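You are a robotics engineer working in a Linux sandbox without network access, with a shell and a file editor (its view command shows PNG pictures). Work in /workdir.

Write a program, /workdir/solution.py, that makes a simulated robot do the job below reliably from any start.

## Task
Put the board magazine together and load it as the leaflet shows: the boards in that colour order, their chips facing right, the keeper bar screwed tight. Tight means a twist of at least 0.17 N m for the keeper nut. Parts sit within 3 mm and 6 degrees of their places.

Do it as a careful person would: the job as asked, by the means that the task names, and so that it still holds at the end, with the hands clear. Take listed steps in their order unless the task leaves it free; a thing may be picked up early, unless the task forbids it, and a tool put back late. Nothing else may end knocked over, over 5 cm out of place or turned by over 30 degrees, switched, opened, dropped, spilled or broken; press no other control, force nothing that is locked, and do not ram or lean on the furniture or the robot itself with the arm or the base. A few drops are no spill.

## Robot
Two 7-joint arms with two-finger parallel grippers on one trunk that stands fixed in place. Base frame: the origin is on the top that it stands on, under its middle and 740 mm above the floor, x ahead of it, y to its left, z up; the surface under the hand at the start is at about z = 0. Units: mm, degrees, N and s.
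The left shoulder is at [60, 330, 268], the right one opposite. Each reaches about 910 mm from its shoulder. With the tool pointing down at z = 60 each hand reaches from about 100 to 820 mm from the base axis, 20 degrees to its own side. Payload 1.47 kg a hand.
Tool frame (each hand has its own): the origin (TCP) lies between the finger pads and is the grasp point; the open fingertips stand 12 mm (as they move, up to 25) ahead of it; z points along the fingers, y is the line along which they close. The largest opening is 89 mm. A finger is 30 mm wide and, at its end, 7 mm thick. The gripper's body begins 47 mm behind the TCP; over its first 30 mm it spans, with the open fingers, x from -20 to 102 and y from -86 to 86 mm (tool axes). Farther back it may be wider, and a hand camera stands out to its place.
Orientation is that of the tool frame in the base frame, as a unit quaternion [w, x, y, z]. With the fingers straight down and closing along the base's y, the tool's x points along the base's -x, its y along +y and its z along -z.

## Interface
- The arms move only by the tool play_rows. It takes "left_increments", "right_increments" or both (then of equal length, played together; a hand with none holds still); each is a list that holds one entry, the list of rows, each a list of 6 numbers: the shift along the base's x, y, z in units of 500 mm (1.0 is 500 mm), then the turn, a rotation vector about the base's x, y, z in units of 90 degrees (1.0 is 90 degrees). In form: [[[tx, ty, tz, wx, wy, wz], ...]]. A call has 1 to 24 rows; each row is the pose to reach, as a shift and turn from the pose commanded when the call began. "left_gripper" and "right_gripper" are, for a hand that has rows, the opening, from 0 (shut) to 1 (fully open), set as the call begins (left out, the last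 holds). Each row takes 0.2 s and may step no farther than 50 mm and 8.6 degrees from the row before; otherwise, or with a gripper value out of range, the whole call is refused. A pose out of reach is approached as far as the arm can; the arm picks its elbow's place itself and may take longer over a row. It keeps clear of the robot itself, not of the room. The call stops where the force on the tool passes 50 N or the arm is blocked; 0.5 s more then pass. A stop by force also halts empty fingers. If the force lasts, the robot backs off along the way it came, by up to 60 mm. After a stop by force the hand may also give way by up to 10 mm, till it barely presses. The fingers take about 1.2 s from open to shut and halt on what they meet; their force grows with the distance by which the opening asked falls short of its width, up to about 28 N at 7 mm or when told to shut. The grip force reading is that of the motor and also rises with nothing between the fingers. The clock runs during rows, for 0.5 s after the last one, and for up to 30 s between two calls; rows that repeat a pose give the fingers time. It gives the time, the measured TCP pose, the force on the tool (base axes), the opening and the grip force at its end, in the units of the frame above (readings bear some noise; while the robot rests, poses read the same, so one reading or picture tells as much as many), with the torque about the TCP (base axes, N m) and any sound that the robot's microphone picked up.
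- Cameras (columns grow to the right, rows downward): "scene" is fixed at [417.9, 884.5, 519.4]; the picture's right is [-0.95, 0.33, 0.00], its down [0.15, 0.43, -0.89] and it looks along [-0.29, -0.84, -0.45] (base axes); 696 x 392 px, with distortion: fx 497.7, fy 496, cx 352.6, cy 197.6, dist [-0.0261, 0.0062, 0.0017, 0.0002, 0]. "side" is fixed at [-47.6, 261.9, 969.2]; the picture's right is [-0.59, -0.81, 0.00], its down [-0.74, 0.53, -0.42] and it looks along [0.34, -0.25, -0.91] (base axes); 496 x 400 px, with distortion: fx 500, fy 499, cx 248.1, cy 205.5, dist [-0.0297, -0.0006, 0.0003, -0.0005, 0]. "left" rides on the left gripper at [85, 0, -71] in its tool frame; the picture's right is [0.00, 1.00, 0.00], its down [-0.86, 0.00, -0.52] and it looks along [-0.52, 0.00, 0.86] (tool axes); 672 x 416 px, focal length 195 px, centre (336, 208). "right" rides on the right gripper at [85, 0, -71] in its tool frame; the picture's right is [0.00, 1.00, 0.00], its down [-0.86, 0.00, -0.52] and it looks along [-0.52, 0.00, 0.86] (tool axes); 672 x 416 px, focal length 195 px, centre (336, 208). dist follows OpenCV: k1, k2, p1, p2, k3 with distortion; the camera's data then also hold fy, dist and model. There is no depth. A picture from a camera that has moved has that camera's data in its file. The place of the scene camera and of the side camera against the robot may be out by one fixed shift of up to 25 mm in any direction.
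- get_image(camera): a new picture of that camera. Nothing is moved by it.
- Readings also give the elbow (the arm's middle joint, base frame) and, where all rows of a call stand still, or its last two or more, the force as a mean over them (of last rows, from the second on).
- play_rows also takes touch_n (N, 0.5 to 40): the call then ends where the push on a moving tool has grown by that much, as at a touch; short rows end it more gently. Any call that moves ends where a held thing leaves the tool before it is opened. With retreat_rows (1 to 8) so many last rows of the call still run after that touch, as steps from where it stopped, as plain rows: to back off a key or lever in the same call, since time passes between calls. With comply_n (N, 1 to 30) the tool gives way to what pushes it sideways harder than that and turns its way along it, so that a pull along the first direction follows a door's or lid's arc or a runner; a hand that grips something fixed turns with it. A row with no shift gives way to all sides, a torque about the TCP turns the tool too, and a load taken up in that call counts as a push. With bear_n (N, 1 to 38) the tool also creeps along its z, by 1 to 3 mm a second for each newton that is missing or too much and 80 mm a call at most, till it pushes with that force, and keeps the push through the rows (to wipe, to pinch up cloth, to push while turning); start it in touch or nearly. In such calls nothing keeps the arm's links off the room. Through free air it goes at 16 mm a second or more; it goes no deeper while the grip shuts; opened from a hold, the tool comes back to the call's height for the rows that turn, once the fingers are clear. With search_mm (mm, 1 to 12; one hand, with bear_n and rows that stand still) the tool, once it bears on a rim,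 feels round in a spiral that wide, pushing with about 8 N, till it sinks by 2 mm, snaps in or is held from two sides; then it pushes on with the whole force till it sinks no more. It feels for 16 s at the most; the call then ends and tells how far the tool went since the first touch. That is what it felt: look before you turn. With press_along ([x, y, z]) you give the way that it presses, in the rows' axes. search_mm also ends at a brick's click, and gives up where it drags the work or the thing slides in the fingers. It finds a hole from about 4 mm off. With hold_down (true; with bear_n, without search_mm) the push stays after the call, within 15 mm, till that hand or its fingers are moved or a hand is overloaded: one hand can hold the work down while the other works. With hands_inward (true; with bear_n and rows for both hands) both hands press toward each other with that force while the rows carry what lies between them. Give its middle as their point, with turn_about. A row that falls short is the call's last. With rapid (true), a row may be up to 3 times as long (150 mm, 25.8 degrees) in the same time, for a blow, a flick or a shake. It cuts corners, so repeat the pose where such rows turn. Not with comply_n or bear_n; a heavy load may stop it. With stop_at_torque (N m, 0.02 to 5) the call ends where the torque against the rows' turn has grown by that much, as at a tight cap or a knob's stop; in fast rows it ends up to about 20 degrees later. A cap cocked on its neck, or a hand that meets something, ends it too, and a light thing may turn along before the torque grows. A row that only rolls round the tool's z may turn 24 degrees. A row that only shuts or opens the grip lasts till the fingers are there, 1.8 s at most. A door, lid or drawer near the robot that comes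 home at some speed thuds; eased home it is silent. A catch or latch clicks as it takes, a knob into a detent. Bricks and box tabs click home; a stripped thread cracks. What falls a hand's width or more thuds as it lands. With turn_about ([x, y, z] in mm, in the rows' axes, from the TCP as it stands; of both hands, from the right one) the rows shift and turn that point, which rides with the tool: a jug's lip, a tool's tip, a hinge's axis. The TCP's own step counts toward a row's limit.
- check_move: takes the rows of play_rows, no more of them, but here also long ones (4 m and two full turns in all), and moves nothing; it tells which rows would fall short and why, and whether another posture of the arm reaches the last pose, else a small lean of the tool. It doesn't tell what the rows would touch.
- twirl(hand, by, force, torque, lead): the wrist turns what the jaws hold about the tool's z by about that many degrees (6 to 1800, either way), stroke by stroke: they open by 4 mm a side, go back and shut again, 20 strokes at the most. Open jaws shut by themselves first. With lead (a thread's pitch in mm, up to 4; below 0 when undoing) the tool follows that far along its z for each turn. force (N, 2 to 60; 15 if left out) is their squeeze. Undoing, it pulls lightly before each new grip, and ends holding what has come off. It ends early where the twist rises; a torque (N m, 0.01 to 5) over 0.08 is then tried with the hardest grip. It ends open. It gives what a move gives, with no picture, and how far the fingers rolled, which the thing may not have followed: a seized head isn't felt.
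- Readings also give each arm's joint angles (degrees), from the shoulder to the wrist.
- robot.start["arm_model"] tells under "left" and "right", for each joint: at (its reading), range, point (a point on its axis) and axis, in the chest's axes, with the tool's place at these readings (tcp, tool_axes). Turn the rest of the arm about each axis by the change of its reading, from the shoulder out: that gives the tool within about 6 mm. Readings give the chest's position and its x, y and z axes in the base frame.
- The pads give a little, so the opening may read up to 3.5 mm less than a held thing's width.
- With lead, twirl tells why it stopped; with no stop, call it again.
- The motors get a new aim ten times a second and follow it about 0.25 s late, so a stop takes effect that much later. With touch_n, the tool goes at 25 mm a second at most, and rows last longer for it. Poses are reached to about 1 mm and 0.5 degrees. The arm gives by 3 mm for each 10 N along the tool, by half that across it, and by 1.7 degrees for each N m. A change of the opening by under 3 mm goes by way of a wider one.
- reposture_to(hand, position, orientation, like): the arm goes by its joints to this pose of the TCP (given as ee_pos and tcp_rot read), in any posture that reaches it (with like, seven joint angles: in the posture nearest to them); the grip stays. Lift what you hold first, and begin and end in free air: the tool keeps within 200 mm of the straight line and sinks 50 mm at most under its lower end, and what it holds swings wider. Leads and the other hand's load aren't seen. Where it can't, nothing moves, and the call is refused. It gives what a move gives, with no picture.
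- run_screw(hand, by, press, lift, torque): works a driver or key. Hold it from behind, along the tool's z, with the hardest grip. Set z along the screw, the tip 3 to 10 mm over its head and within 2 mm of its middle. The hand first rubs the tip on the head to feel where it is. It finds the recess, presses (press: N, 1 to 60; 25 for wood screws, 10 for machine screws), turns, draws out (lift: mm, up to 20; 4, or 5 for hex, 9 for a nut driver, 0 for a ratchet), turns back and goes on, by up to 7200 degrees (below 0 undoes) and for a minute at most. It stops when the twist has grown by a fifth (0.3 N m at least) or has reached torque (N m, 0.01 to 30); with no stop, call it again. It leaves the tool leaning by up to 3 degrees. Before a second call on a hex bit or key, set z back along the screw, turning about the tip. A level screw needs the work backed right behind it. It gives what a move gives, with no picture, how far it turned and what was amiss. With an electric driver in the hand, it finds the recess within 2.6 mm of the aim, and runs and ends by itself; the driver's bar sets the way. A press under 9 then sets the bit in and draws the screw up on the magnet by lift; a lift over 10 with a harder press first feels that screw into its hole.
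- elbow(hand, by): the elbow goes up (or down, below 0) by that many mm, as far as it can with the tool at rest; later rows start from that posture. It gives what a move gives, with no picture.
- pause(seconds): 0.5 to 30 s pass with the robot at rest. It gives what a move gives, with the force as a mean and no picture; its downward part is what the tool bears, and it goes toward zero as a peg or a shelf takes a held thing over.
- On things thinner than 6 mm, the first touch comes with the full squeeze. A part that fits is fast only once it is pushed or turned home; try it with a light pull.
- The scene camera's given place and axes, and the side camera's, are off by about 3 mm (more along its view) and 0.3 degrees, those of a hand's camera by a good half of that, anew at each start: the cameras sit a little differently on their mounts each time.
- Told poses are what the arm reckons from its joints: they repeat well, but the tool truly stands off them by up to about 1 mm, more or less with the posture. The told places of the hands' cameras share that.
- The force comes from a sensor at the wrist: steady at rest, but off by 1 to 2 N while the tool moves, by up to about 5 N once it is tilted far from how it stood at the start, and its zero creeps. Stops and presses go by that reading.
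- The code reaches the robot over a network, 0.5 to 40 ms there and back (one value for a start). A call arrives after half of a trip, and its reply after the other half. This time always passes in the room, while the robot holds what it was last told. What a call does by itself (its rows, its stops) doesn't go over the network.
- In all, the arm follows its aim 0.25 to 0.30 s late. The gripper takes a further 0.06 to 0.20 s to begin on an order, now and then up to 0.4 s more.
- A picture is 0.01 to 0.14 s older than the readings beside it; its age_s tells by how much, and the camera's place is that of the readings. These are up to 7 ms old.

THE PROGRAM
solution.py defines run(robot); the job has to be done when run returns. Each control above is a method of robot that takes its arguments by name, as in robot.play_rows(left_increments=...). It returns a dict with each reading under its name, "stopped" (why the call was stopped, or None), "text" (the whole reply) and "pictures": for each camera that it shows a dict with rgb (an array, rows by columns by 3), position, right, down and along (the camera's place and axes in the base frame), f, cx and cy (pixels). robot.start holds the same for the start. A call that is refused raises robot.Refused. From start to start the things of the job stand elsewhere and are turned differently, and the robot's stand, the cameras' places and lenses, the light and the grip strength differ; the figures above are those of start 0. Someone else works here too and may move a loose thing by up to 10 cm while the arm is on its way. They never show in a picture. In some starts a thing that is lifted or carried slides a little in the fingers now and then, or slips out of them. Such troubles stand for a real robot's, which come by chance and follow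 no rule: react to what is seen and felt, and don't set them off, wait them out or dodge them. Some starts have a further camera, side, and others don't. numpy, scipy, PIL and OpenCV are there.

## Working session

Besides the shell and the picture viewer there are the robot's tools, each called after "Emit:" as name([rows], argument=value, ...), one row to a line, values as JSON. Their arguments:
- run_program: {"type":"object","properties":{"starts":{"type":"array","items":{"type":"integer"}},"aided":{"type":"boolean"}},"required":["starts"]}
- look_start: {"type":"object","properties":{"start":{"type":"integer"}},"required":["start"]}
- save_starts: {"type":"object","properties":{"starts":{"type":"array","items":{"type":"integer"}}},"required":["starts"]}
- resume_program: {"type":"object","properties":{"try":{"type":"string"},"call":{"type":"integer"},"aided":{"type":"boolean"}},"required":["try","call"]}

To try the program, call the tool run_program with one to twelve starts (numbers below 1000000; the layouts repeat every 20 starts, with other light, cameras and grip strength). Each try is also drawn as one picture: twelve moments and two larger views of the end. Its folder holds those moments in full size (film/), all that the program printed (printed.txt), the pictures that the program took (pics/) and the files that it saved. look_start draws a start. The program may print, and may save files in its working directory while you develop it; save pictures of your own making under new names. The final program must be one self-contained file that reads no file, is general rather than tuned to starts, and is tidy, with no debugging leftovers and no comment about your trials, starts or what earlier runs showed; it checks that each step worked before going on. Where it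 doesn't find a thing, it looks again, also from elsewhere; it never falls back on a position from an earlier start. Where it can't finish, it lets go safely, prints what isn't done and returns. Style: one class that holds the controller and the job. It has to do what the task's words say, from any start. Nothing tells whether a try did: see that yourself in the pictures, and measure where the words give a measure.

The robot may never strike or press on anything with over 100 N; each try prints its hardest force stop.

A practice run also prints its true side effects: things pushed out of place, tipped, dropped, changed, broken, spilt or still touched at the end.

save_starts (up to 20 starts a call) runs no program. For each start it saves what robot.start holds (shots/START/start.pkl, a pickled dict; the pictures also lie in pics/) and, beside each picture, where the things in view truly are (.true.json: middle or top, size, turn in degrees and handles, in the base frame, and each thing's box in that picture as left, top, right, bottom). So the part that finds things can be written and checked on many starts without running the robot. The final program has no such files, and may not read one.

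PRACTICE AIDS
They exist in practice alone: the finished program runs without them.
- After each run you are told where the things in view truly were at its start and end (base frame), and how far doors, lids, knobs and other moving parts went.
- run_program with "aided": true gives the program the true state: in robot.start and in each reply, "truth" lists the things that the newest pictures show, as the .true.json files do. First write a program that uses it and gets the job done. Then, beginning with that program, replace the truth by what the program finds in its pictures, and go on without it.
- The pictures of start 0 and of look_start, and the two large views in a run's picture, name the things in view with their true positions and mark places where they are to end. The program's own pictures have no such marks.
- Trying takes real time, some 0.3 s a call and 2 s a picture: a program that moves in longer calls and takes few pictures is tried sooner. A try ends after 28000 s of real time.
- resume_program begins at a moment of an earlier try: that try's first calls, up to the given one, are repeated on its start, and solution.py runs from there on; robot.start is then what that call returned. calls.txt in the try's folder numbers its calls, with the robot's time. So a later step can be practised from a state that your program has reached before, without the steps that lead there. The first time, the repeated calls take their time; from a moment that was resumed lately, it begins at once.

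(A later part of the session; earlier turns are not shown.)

```bash
cd /workdir && ls && wc -l src/* && cat build.sh
```

```text
_core.py
base.py
build.sh
cal0.pkl
cam.py
dbg1.py
dbg2.py
debug_tail.py
dev.py
ed.py
edgefit.py
job.py
kin.py
lg.sh
log.txt
m
m2.py
meas.py
mis.sh
mkres.py
mock.py
mockall.sh
mont.py
pics
plan.py
rect.py
runs
shots
show.py
solution.py
src
src_015
src_017
start0
t1.py
t10.py
t11.py
t2.py
t3.py
t4.py
t5.py
t6.py
t7.py
t8.py
t9.py
t_at.py
t_bar.py
t_flip.py
t_flip2.py
t_flip3.py
t_hold.py
t_i2.py
t_id.py
t_id2.py
t_insp.py
t_nut.py
t_odd.py
t_raw.py
t_tab.py
t_v.py
t_walls.py
tints.pkl
truth.py
v
v1.py
x_drop.py
x_state.py
  186 src/a_geom.py
  310 src/b_model.py
  359 src/c_vision.py
  821 src/d_job.py
 1676 total
#!/bin/bash
cd /workdir
if [ "$1" = final ]; then cat src/[a-z]_*.py > solution.py; else cat src/[a-z]_*.py $2 debug_tail.py > solution.py; fi
python3 -c "import ast;ast.parse(open('solution.py').read())"; wc -l solution.py
```

```bash
cd /workdir && cat src/a_geom.py src/b_model.py
```

```text
"""Builds the board magazine from its kit and loads it as the leaflet shows.

Poses are 4 x 4 matrices (mm). The job is planned in the kit's frame: its origin lies on the table under the
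middle of the magazine's base, x points away from the robot, y to the left and z up. Every picture is first
matched to a model of the kit, so that parts, their places and the hands are all measured against the kit.
"""
from functools import lru_cache
from itertools import product
from types import SimpleNamespace

import cv2
import numpy as np
from scipy.optimize import least_squares
from scipy.spatial.transform import Rotation


# ---------------------------------------------------------------- poses

def shift(x=0.0, y=0.0, z=0.0):
    pose = np.eye(4)
    pose[:3, 3] = x, y, z
    return pose


def twist(six):
    """The pose of a shift (mm) and a rotation vector (degrees)."""
    pose = shift(*six[:3])
    pose[:3, :3] = cv2.Rodrigues(np.radians(np.array(six[3:], float)))[0]
    return pose


def untwist(pose):
    return np.r_[pose[:3, 3], Rotation.from_matrix(pose[:3, :3]).as_rotvec(degrees=True)]


def turn(x=0.0, y=0.0, z=0.0):
    return twist([0, 0, 0, x, y, z])


def frame(origin, x, y, z):
    pose = np.eye(4)
    pose[:3] = np.column_stack([x, y, z, origin])
    return pose


def squared(pose):
    """The pose with its axes made exactly square to each other."""
    left, _, right = np.linalg.svd(pose[:3, :3])
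    return frame(pose[:3, 3], *(left @ right).T)


def step_between(start, goal):
    """The shift and the rotation vector, both in the outer axes, that lead from one pose to another."""
    return np.r_[goal[:3, 3] - start[:3, 3], untwist(goal @ inverse(start))[3:]]


def stepped(start, six):
    pose = turn(*six[3:]) @ start
    pose[:3, 3] = start[:3, 3] + six[:3]
    return pose


def path_through(poses, pace):
    """The first pose, and all on the straight way through the others in steps of at most pace mm."""
    path = list(poses[:1])
    for pose in poses[1:]:
        start, step = path[-1], step_between(path[-1], pose)
        count = int(max(length(step[:3]) / pace, length(step[3:]) / 7.8)) + 1
        path += [stepped(start, step * k / count) for k in range(1, count + 1)]
    return path


def moved(pose, points):
    return np.asarray(points, float) @ pose[..., :3, :3].swapaxes(-1, -2) + (
        pose[:3, 3] if pose.ndim == 2 else pose[:, None, :3, 3])


def unit(vector):
    return vector / np.maximum(np.linalg.norm(vector, axis=-1, keepdims=True), 1e-9)


def heading(pose):
    return np.degrees(np.arctan2(pose[1, 0], pose[0, 0]))


def lean_of(pose):
    """The angle between the pose's z and straight up."""
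    return np.degrees(np.arccos(np.clip(pose[2, 2], -1, 1)))


inverse = np.linalg.inv
length = np.linalg.norm
DOWN = turn(y=180)


# ---------------------------------------------------------------- solids: boxes and cylinders

SOLID = np.dtype([('box', float, (4, 4)), ('paint', 'U8'), ('round', bool)])


def solid(x, y, z, paint='robot', is_round=False):
    """A box, or the upright cylinder in it. Each side is given as its two ends or as half its length."""
    ends = np.array([sorted(side) if np.ndim(side) else (-side, side) for side in (x, y, z)], float)
    box = shift(*ends.mean(1)) @ np.diag([*np.diff(ends)[:, 0] / 2, 1])
    return np.array([(box, paint, is_round)], SOLID)


def placed(pose, solids):
    solids = solids.copy()
    solids['box'] = pose @ solids['box']
    return solids


def joined(*groups):
    return np.concatenate([np.zeros(0, SOLID), *groups])


def swept(solids):
    """The solids on a short way up and a longer one down."""
    return joined(*(placed(shift(z=z), solids) for z in (30, 0, -40, -80)))


def strut(start, end, half_x, half_y, is_round=False):
    """A link of the robot from one point to another."""
    along = unit(np.subtract(end, start))
    across = unit(np.cross(along, (1, 0, 0) if abs(along[0]) < 0.9 else (0, 1, 0)))
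    link = solid(half_x, half_y, (0, length(np.subtract(end, start))), is_round=is_round)
    return placed(frame(start, np.cross(across, along), across, along), link)


def clearance(first, second, most=60.0):
    """The gap between two groups of solids, by separating axes; below zero where they overlap."""
    def bounds(solids):
        return solids['box'][:, :3, 3], np.abs(solids['box'][:, :3, :3]).sum(2)

    def extent(solids, axes):
        span = np.abs(axes @ solids['box'][:, :3, :3])
        flat = np.where(solids['round'][:, None], np.hypot(span[..., 0], span[..., 1]), span[..., :2].sum(2))
        return flat + span[..., 2]

    (middle_a, half_a), (middle_b, half_b) = bounds(first), bounds(second)
    i, j = np.nonzero((np.abs(middle_a[:, None] - middle_b) - half_a[:, None] - half_b).max(2) < most)
    if not len(i):
        return most
    a, b, apart = first[i], second[j], (middle_a[i] - middle_b[j])[:, None]
    axes_a, axes_b = (unit(s['box'][:, :3, :3].swapaxes(1, 2)) for s in (a, b))
    radial = [apart - (apart * axes).sum(2, keepdims=True) * axes for axes in (axes_a, axes_b)]
    crossed = np.cross(axes_a[:, :, None], axes_b[:, None]).reshape(-1, 9, 3)
    axes = np.concatenate([axes_a, axes_b, crossed, *radial], 1)
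    gaps = np.abs((unit(axes) * apart).sum(2)) - extent(a, unit(axes)) - extent(b, unit(axes))
    return min(most, np.where(length(axes, axis=2) > 1e-3, gaps, -np.inf).max(1).min())


def cast(origin, rays, solids):
    """For each ray: how many ray lengths away it first meets a solid, and which one (-1 for none)."""
    into = inverse(solids['box'])
    start = moved(into, [origin]).astype(np.float32)
    along = (rays @ into[:, :3, :3].swapaxes(1, 2)).astype(np.float32)
    along[np.abs(along) < 1e-9] = 1e-9
    middle, half = -start / along, 1 / np.abs(along)
    enter, leave = (middle - half).max(2), (middle + half).min(2)
    start, along, is_round = start[solids['round'], :, :2], along[solids['round'], :, :2], solids['round']
    speed = (along ** 2).sum(2)
    middle = -(start * along).sum(2) / speed
    room = 1 - ((start + middle[..., None] * along) ** 2).sum(2)
    half = np.sign(room) * np.sqrt(np.abs(room) / speed)
    enter[is_round] = np.maximum(enter[is_round], middle - half)
    leave[is_round] = np.minimum(leave[is_round], middle + half)
    enter[(enter > leave) | (enter < 0)] = np.inf
    reach = enter.min(0)
    return reach, np.where(np.isfinite(reach), enter.argmin(0), -1)


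def prism_edges(sides):
    """The edges of a unit prism: both ends and the normals of the two faces that meet there."""
    edges = []
    for k in range(sides):
        a, b, face, next_face = ((np.cos(t), np.sin(t), 0) for t in
                                 2 * np.pi / sides * (k + np.array([-0.5, 0.5, 0, 1])))
        a, b = (np.array(end) / np.cos(np.pi / sides) for end in (a, b))
        up = np.array([0, 0, 1])
        edges += [(a + up, b + up, face, up), (a - up, b - up, face, -up), (b - up, b + up, face, next_face)]
    return np.array(edges, float)


EDGES = {False: prism_edges(4), True: prism_edges(24)}


# ---------------------------------------------------------------- the kit and its parts

PAINT = {'table': (72, 88, 106), 'beige': (134, 126, 110), 'foam': (166, 135, 135), 'grey': (136, 137, 141),
         'label': (200, 194, 182), 'black': (36, 35, 34), 'groove': (8, 8, 8), 'bright': (205, 205, 210),
         'steel': (100, 101, 104), 'yellow': (156, 130, 44), 'red': (125, 36, 36), 'green': (34, 96, 58),
         'blue': (33, 56, 104), 'paper': (175, 172, 165), 'room': (140, 137, 128)}
COLOURS = ('red', 'green', 'blue')
SIDES = (1, -1)
STUD_Y, STUD_TOP = 123.5, 136.5
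WALL_X, PLATE_Y = 38.3, 95.5
GROOVES = 77.0 - 22.0 * np.arange(8)

KIT = joined(
    solid((-69, 181), 360, (0, 8), 'beige'),
    solid(56, 138, (8, 28), 'grey'),
    solid((-54, -48), 30, (28, 28.3), 'label'),
    solid((118, 174), 118.3, (8, 20), 'foam'),
    *(solid((-2, 174.6), (s * 175.3, s * 304.1), (8, 20), 'foam') for s in SIDES),
    *(solid((-46, -26), (s * 162, s * 286), (8, 20), 'foam') for s in SIDES))
KIT_FITTINGS = joined(
    solid((-370, 440), 620, (-50, 0), 'table'),
    *(solid((75, 101), (s * 76, s * 84), (8, 16), 'foam') for s in SIDES),
    *(placed(shift(y=s * STUD_Y), solid(radius, radius, (28, top), 'steel', True))
      for s in SIDES for radius, top in ((7, 117), (4, STUD_TOP))))

GROUND = joined(KIT_FITTINGS[:1], KIT[:1])

LEAFLET_LEAN = 60.0
LEAFLET = joined(placed(turn(y=-LEAFLET_LEAN), solid((0, 297), 210, (-4, 0), 'paper')),
                 solid((0, 190), 210, (-4, 0), 'paper'))
PLAN_HEIGHT, PLAN_Y, PLAN_SCALE = 45.6, -99.8, 0.614


def wall_solids():
    """Like all flat parts, the wall lies along its x with its top toward z. Its ribs face -y."""
    return joined(solid(108, 2, (-36, 14), 'black'), solid(93.3, 2, (14, 36), 'black'),
                  solid(88, (-5, -2), (-22, 36), 'black'),
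                  *(solid((s * 97.7, s * 108), 2, (14, 36), 'black') for s in SIDES),
                  *(solid((x - 1.2, x + 1.2), (-5.05, -4.9), (-22, 30), 'groove') for x in GROOVES))


def plate_solids():
    return joined(solid(52, 2, (0, 22), 'yellow'), solid(36.1, 2, (-22, 0), 'yellow'),
                  *(solid((s * 40.5, s * 52), 2, (-22, 0), 'yellow') for s in SIDES))


def board_solids(colour):
    """The chips face -y."""
    return joined(solid(36, 0.8, 44, colour), solid(30, 3.5, (32, 44), colour),
                  solid((-28, -20), (-6.8, -0.8), 24, 'black'), solid((19.5, 28.5), (-6.8, -0.8), 24, 'green'),
                  solid(7, (-3.3, -0.8), (-8, 13), 'black'))


def bar_solids():
    return joined(solid(135, 11, 3.9, 'steel'), solid(135, 11, (3.9, 4), 'bright'),
                  *(placed(shift(x=s * STUD_Y), solid(4.5, 4.5, (4, 4.05), 'black', True)) for s in SIDES))


def nut_solids():
    """A thumb nut: a disc round the origin, with its hub below."""
    return joined(solid(12, 12, 4, 'red', True), solid(6, 6, (-10, -4), 'red', True),
                  solid(3, 3, (-10.05, 4.05), 'black', True))


# ---------------------------------------------------------------- the robot

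HANDS = ('left', 'right')
SIDE, OTHER = {'left': 1, 'right': -1}, {'left': 'right', 'right': 'left'}
HOVER = 60.0
FULL_OPENING = 88.8
CAMERA = squared(frame((85, 0, -71), (0, 1, 0), (-0.857, 0, -0.515), (-0.515, 0, 0.857)))
PARKED = np.array([30.0, -35.0, 0.0, 78.0, 0.0, 72.0, 0.0])
# The mast between the arms, and the room's wall behind the table.
STAND = joined(solid(52, 52, (0, 85), is_round=True), solid((-110, 72), 26, (85, 117)),
               strut((-10, 0, 110), (-110, 0, 510), 16, 16, True), solid((680, 720), 1500, (0, 1500)))


def fingertip(opening):
    """How far the fingertips stand ahead of the TCP."""
    return np.sqrt(55 ** 2 - (opening / 2 - 8.7) ** 2) - 30


@lru_cache(maxsize=64)
def hand_solids(opening):
    """The gripper, its camera and the wrist, in the tool's frame."""
    tip, gap = fingertip(opening), opening / 2
    knee_y, knee_z = (np.interp(opening, (0, 30, 60, 89), run) for run in ((46, 60, 71, 80), (-43, -48, -56, -68)))
    fingers = [piece for s in SIDES for piece in (
        solid(16, (s * gap, s * (gap + 7)), (tip - 40, tip)),
        solid(8.5, (s * gap, s * (gap + 14.6)), (tip - 40, tip - 10.5)),
        solid(6, (s * gap, s * (gap + 21)), (tip - 50, tip - 34)),
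        strut((0, s * (gap + 15), tip - 42), (0, s * knee_y, knee_z), 6, 6),
        strut((0, s * knee_y, knee_z), (0, s * 42, -82), 6, 6),
        strut((0, s * (gap + 8), tip - 40), (0, s * 16, -62), 14, 6))]
    return joined(*fingers, solid((-25, 35), 54, (-80, -47)), solid(38, 54, (-150, -80)),
                  solid(39, 39, (-290, -150), is_round=True), solid((-57, -30), 16, (-120, -80)),
                  solid((35, 80), 8, (-125, -88)), solid((66, 108), 20, (-104, -62)))


def arm_model(start, hand):
    given, chest = start['arm_model'][hand], np.array(start['chest position'])
    axes = unit(np.array(given['axis'], float))
    return SimpleNamespace(at=np.array(given['at']), limits=np.array(given['range']).T, axes=axes,
                           points=np.array(given['point']) + chest, cross=np.cross(axes[:, None], -np.eye(3)),
                           tool=squared(frame(given['tcp'] + chest, *given['tool_axes'])))


def forward(arm, joints):
    """The tool's pose, and a point on each joint's axis with that axis."""
    angle = np.radians(joints - arm.at)[:, None, None]
    links = np.tile(np.eye(4), (7, 1, 1))
    links[:, :3, :3] += np.sin(angle) * arm.cross + (1 - np.cos(angle)) * (arm.cross @ arm.cross)
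    links[:, :3, 3] = arm.points - np.einsum('kij,kj->ki', links[:, :3, :3], arm.points)
    for k in range(1, 7):
        links[k] = links[k - 1] @ links[k]
    points = np.einsum('kij,kj->ki', links[:, :3, :3], arm.points) + links[:, :3, 3]
    return links[6] @ arm.tool, points, np.einsum('kij,kj->ki', links[:, :3, :3], arm.axes)


def follow(arm, goal, joints, rounds=8, elbow_up=0, limit=3):
    """The joint angles that the least change leads to at the goal, or None if they are out of range.
    In the first elbow_up rounds the elbow is also raised, and the wrist's rolls may wrap round."""
    joints = np.array(joints, float)
    for k in range(rounds):
        tool, points, axes = forward(arm, joints)
        error = np.r_[(goal - tool)[:3, 3] / 300, cv2.Rodrigues(goal[:3, :3] @ tool[:3, :3].T)[0][:, 0]]
        if k >= elbow_up and length(error) < 1e-3:
            inside = (joints > arm.limits[0] + limit) & (joints < arm.limits[1] - limit)
            return joints if inside.all() else None
        jacobian = np.vstack([np.cross(axes, tool[:3, 3] - points).T / 300, axes.T])
        solver = jacobian.T @ inverse(jacobian @ jacobian.T + 1e-4 * np.eye(6))
        change = solver @ error
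        if k < elbow_up:
            rise = np.r_[np.cross(axes[:3], points[3] - points[:3])[:, 2] / 300, 0, 0, 0, 0]
            rise[2] -= 0.15 * np.radians(joints[2])
            change += (np.eye(7) - solver @ jacobian) @ rise
        joints += np.degrees(change) * min(1, 0.35 / max(np.abs(change).max(), 1e-9))
        if elbow_up:
            joints[[4, 6]] = (joints[[4, 6]] + 180) % 360 - 180
            joints[[3, 5]] = np.maximum(joints[[3, 5]], 5)
    return None


def posture(arm, goal):
    """Joint angles with the elbow up that reach the goal, or None."""
    wrist = moved(goal, (0, 0, -250)) - arm.points[0]
    joints = np.array([arm.axes[0, 2] * np.degrees(np.arctan2(wrist[1], wrist[0])), -15, 0, 140, 0, 65, 0])
    tool, _, axes = forward(arm, joints)
    joints[6] = step_between(tool, goal)[3:] @ axes[6]
    return follow(arm, goal, joints, rounds=40, elbow_up=22)


def strain(joints):
    """A cost for a posture: least with the elbow well bent, and high where it is folded or stretched out."""
    return abs(joints[3] - 130) / 50 + max(joints[3] - 170, 0) / 3 + max(55 - joints[3], 0) / 10


def arm_solids(arm, joints):
    """The column in two pieces, the shoulder, which bulges inward, and the links of the arm, in the base frame."""
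    _, points, axes = forward(arm, joints)
    foot = points[0] * (1, 1, 0)
    return joined(strut(foot, foot + (0, 0, 14), 64, 64, True), strut(foot, points[0] + (0, 0, 45), 48, 48, True),
                  strut(points[1], points[1] - 135 * np.sign(foot[1]) * axes[1], 55, 55, True),
                  strut(0.55 * points[1] + 0.45 * points[3], points[3], 52, 52, True),
                  strut(points[3], points[5], 48, 48, True), strut(points[5], points[6], 42, 42, True))


# ---------------------------------------------------------------- how each kind of part is handled

X, Y, Z = np.eye(3)


def grasps(width, point, toward, across, tilts, cost=0.0, placing=True, aside=0.0):
    """Ways to hold a part with the fingertips at a point of it, or aside of that, as tool poses in the part's
    frame. A grasp that is not for placing only serves to pick the part up and get a better hold of it."""
    return [SimpleNamespace(width=width, cost=cost + abs(tilt) / 15, placing=placing,
                            pose=frame(point, np.cross(way, toward), way, toward) @ turn(y=tilt)
                            @ shift(aside * np.sign(tilt), 0, -fingertip(width)))
            for way in (across, -across) for tilt in {*tilts, *(-tilt for tilt in tilts)}]


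def edge_grasps(width, across, places):
    """Ways to take a part that lies on one face by two opposite edges."""
    return [grasp for s in SIDES for place, cost in places for depth in (6, 4.5, 3, 1.5)
            for grasp in grasps(width, place + s * depth * Y, s * Y, across, (0, 15, 30), cost - depth / 2 + 3, False)]


def pinches(width, toward, places):
    """Ways to pinch a thin part that leans on something by the edge that is free."""
    return [grasp for place in places for grasp in grasps(width, place, toward, Y, (0, 20, 40), 0, False)]


def kind(name, half, ways, stroke, needed, drop, turns=(0,), flips=(), search=False, play=0.0, slack=18):
    """half: half the part's size. stroke: how far it goes down from first meeting its seat; needed: how much
    of that holds it; drop: how far above its seat it may be let go. turns: about its z, the ways it may be put
    in; flips: the turns after which it looks much the same; search: whether it may feel for its seat;
    play: the kit's axis along which its seat leaves it free; slack: how much wider the fingers may open for it."""
    return SimpleNamespace(name=name, half=np.array(half, float), thin=half[1] <= 2, grasps=ways, stroke=stroke,
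                           needed=needed, drop=drop, turns=turns, flips=flips, search=search, play=play, slack=slack)


HALF_TURNS = (turn(x=180), turn(y=180), turn(z=180))
WALL = kind('wall', (108, 2, 36), [
    *(grasp for x in (0, -12, 12) for grasp in grasps(7, (x, -1.5, 12), -Z, Y, (0, 12), abs(x) / 8)),
    *edge_grasps(72, Z, [(x * X, abs(abs(x) - 36) / 12) for x in (-54, -36, -18, 18, 36, 54)]),
    *pinches(7, Z, [(x, -1.5, -10) for x in (0, -35, 35, -70, 70)]),
    *pinches(7, -Z, [(x, -1.5, 16) for x in (-70, 70)]),
    *(grasp for s in SIDES for grasp in pinches(4, -s * X, [(s * 91, 0, z) for z in (0, -18)]))],
    stroke=14, needed=11.5, drop=1, flips=HALF_TURNS, search=True, play=Y)
PLATE = kind('end plate', (52, 2, 22), [
    *(grasp for x, tilts in ((15, (0,)), (7, (15, 22)), (0, (22, 30, 38))) for s in SIDES[:1 + bool(x)]
      for depth in (16, 12) for grasp in grasps(4, (s * x, 0, 22 - depth), -Z, Y, tilts, x / 15 + 12 - 0.75 * depth)),
    *edge_grasps(44, Z, [(x * X, (32 - abs(x)) / 8) for x in (-32, -20, 20, 32)]),
    *pinches(4, Z, [(x, 0, -9) for x in (0, -25, 25)]),
    *(grasp for s in SIDES for grasp in pinches(4, -s * X, [(s * 37, 0, z) for z in (4, -6)]))],
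    stroke=44, needed=26, drop=17, turns=(0, 180), flips=HALF_TURNS[:1], search=True)
BOARD = kind('board', (36, 0.8, 44), [
    *(grasp for x in (0, -10, 10) for grasp in grasps(7, (x, 0, 25), -Z, Y, (0, 10, 20), abs(x) / 5)),
    *edge_grasps(72, X, [(z * Z, abs(z) / 15) for z in (-28, -14, 0, 14)]),
    *pinches(1.6, Z, [(x, 0, -31) for x in (0, -16, 16)]),
    *(grasp for s in SIDES for grasp in pinches(7.6, -s * X, [(s * 17, -3, z) for z in (0, -14)]))],
    stroke=58, needed=30, drop=14, flips=HALF_TURNS)
BAR = kind('keeper bar', (135, 11, 4), [
    *(grasp for x in (0, -10, 10) for roll in (0, -11, 11, -20, 20) for depth in (4.5, 3.5)
      for toward, across in [moved(turn(x=roll), (-Z, Y))]
      for grasp in grasps(22 + abs(roll) / 12, x * X + depth * toward, toward, across, (0,),
                          abs(x) / 4 + abs(roll) / 15 - depth + 4.5)),
    *(grasp for s in SIDES for x in (-40, 40) for grasp in grasps(8, (x, 6 * s, 0), s * Y, Z, (0,), 0, False))],
    stroke=19.5, needed=11, drop=6, turns=(0, 180), search=True, slack=4.5)
NUT = kind('keeper nut', (12, 12, 4), [
    *(grasp for yaw in range(0, 180, 15) for depth in (7, 4, 1.5) for aside in (0, 8, -8)
      for grasp in grasps(24, -depth * Z, -Z, moved(turn(z=yaw), Y), (15, 30, 45, 60) if aside else (0, 15, 30, 45),
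                          (7 - depth) / 4 + abs(aside) / 12, aside=aside)),
    *(grasp for yaw in range(0, 180, 15) for grasp in grasps(12, -5.7 * Z, Z, moved(turn(z=yaw), Y), (0,), 0, False))],
    stroke=5.7, needed=3.5, drop=0, turns=range(0, 360, 30), flips=HALF_TURNS[:1], search=True, play=Z)
NUT_STARTED, NUT_HOME, NUT_TWIST = 141.0, 135.0, 0.25


def part(of_kind, solids, pose, goal=None):
    """A part. pose: where it was last seen, and sure: whether it should still be there; store: its place in the kit;
    goal: its place in the magazine; hand, hold and grasp: who holds it, its pose in that tool's frame, and how."""
    return SimpleNamespace(kind=of_kind, solids=solids, pose=pose, sure=pose is not None, store=pose, goal=goal,
                           hand=None, hold=None, grasp=None)


def crowding(of_kind, grasp):
    """A cost for a first grasp: how little room it leaves for the other hand to take the part over."""
    giver = placed(grasp.pose, hand_solids(grasp.width))
    gap = max(clearance(giver, placed(other.pose, hand_solids(other.width + 14)), 20) - other.cost
              for other in of_kind.grasps if other.placing and other.cost < 1.6)
    return (20 - gap) / 2 + 40 * (gap < 7)


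def flips_of(of_kind, pose):
    """The pose, and those in which such a part looks much the same."""
    return [pose, *(pose @ flip for flip in of_kind.flips)]


def foot_of(item):
    """The middle of the lower edge of a thin part that stands in a slot, with upright axes; else None."""
    if not item.kind.thin or item.hand or lean_of(item.pose) > 11:
        return None
    return shift(*moved(item.pose, -item.kind.half[2] * Z)) @ turn(z=heading(item.pose))


def steadied(item):
    """The pose in which to grip a part: upright if it leans in a slot, level if it is thick and seems to tilt."""
    foot = foot_of(item)
    if foot is not None:
        return foot @ shift(z=item.kind.half[2])
    if not item.kind.thin and not item.hand and lean_of(item.pose) < 13:
        return shift(*item.pose[:3, 3]) @ turn(z=heading(item.pose))
    return item.pose


def error_of(item):
    """How far the part is from its goal: the shift in the kit's axes, and the angle."""
    errors = [step_between(item.goal @ turn(z=yaw), item.pose) for yaw in item.kind.turns]
    angle = lean_of(item.pose) if item.kind is NUT else min(length(error[3:]) for error in errors)
    return errors[0][:3], angle


def rests_of_nut(point, known):
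    """The ways in which a nut can lie under a point: on its hub, on its back, tipped over or on its rim."""
    poses = []
    for yaw, lean in ((0, 0), (0, 180), *product(range(0, 360, 45), (45, 90))):
        pose = shift(*point + 15 * Z) @ turn(z=yaw) @ turn(x=lean)
        for _ in range(4):
            pose = shift(z=-max(clearance(placed(pose, nut_solids()), known), 0)) @ pose
        poses.append(pose)
    return poses


def is_near(pose, place):
    return length(step_between(place, pose) / (5, 5, 5, 10, 10, 10)) < 1


def is_home(item):
    if item.hand or not item.sure:
        return False
    offset, angle = error_of(item)
    return length(offset[:2]) < 3.3 and -8 < offset[2] < 2.2 and angle < (20 if item.kind is NUT else 4.5)


def stands_high(item):
    """Whether the part is in its seat, but has not gone all the way down."""
    offset, angle = error_of(item)
    return item.kind is not NUT and length(offset[:2]) < 4.5 and 0 < offset[2] < item.kind.stroke and angle < 10
```

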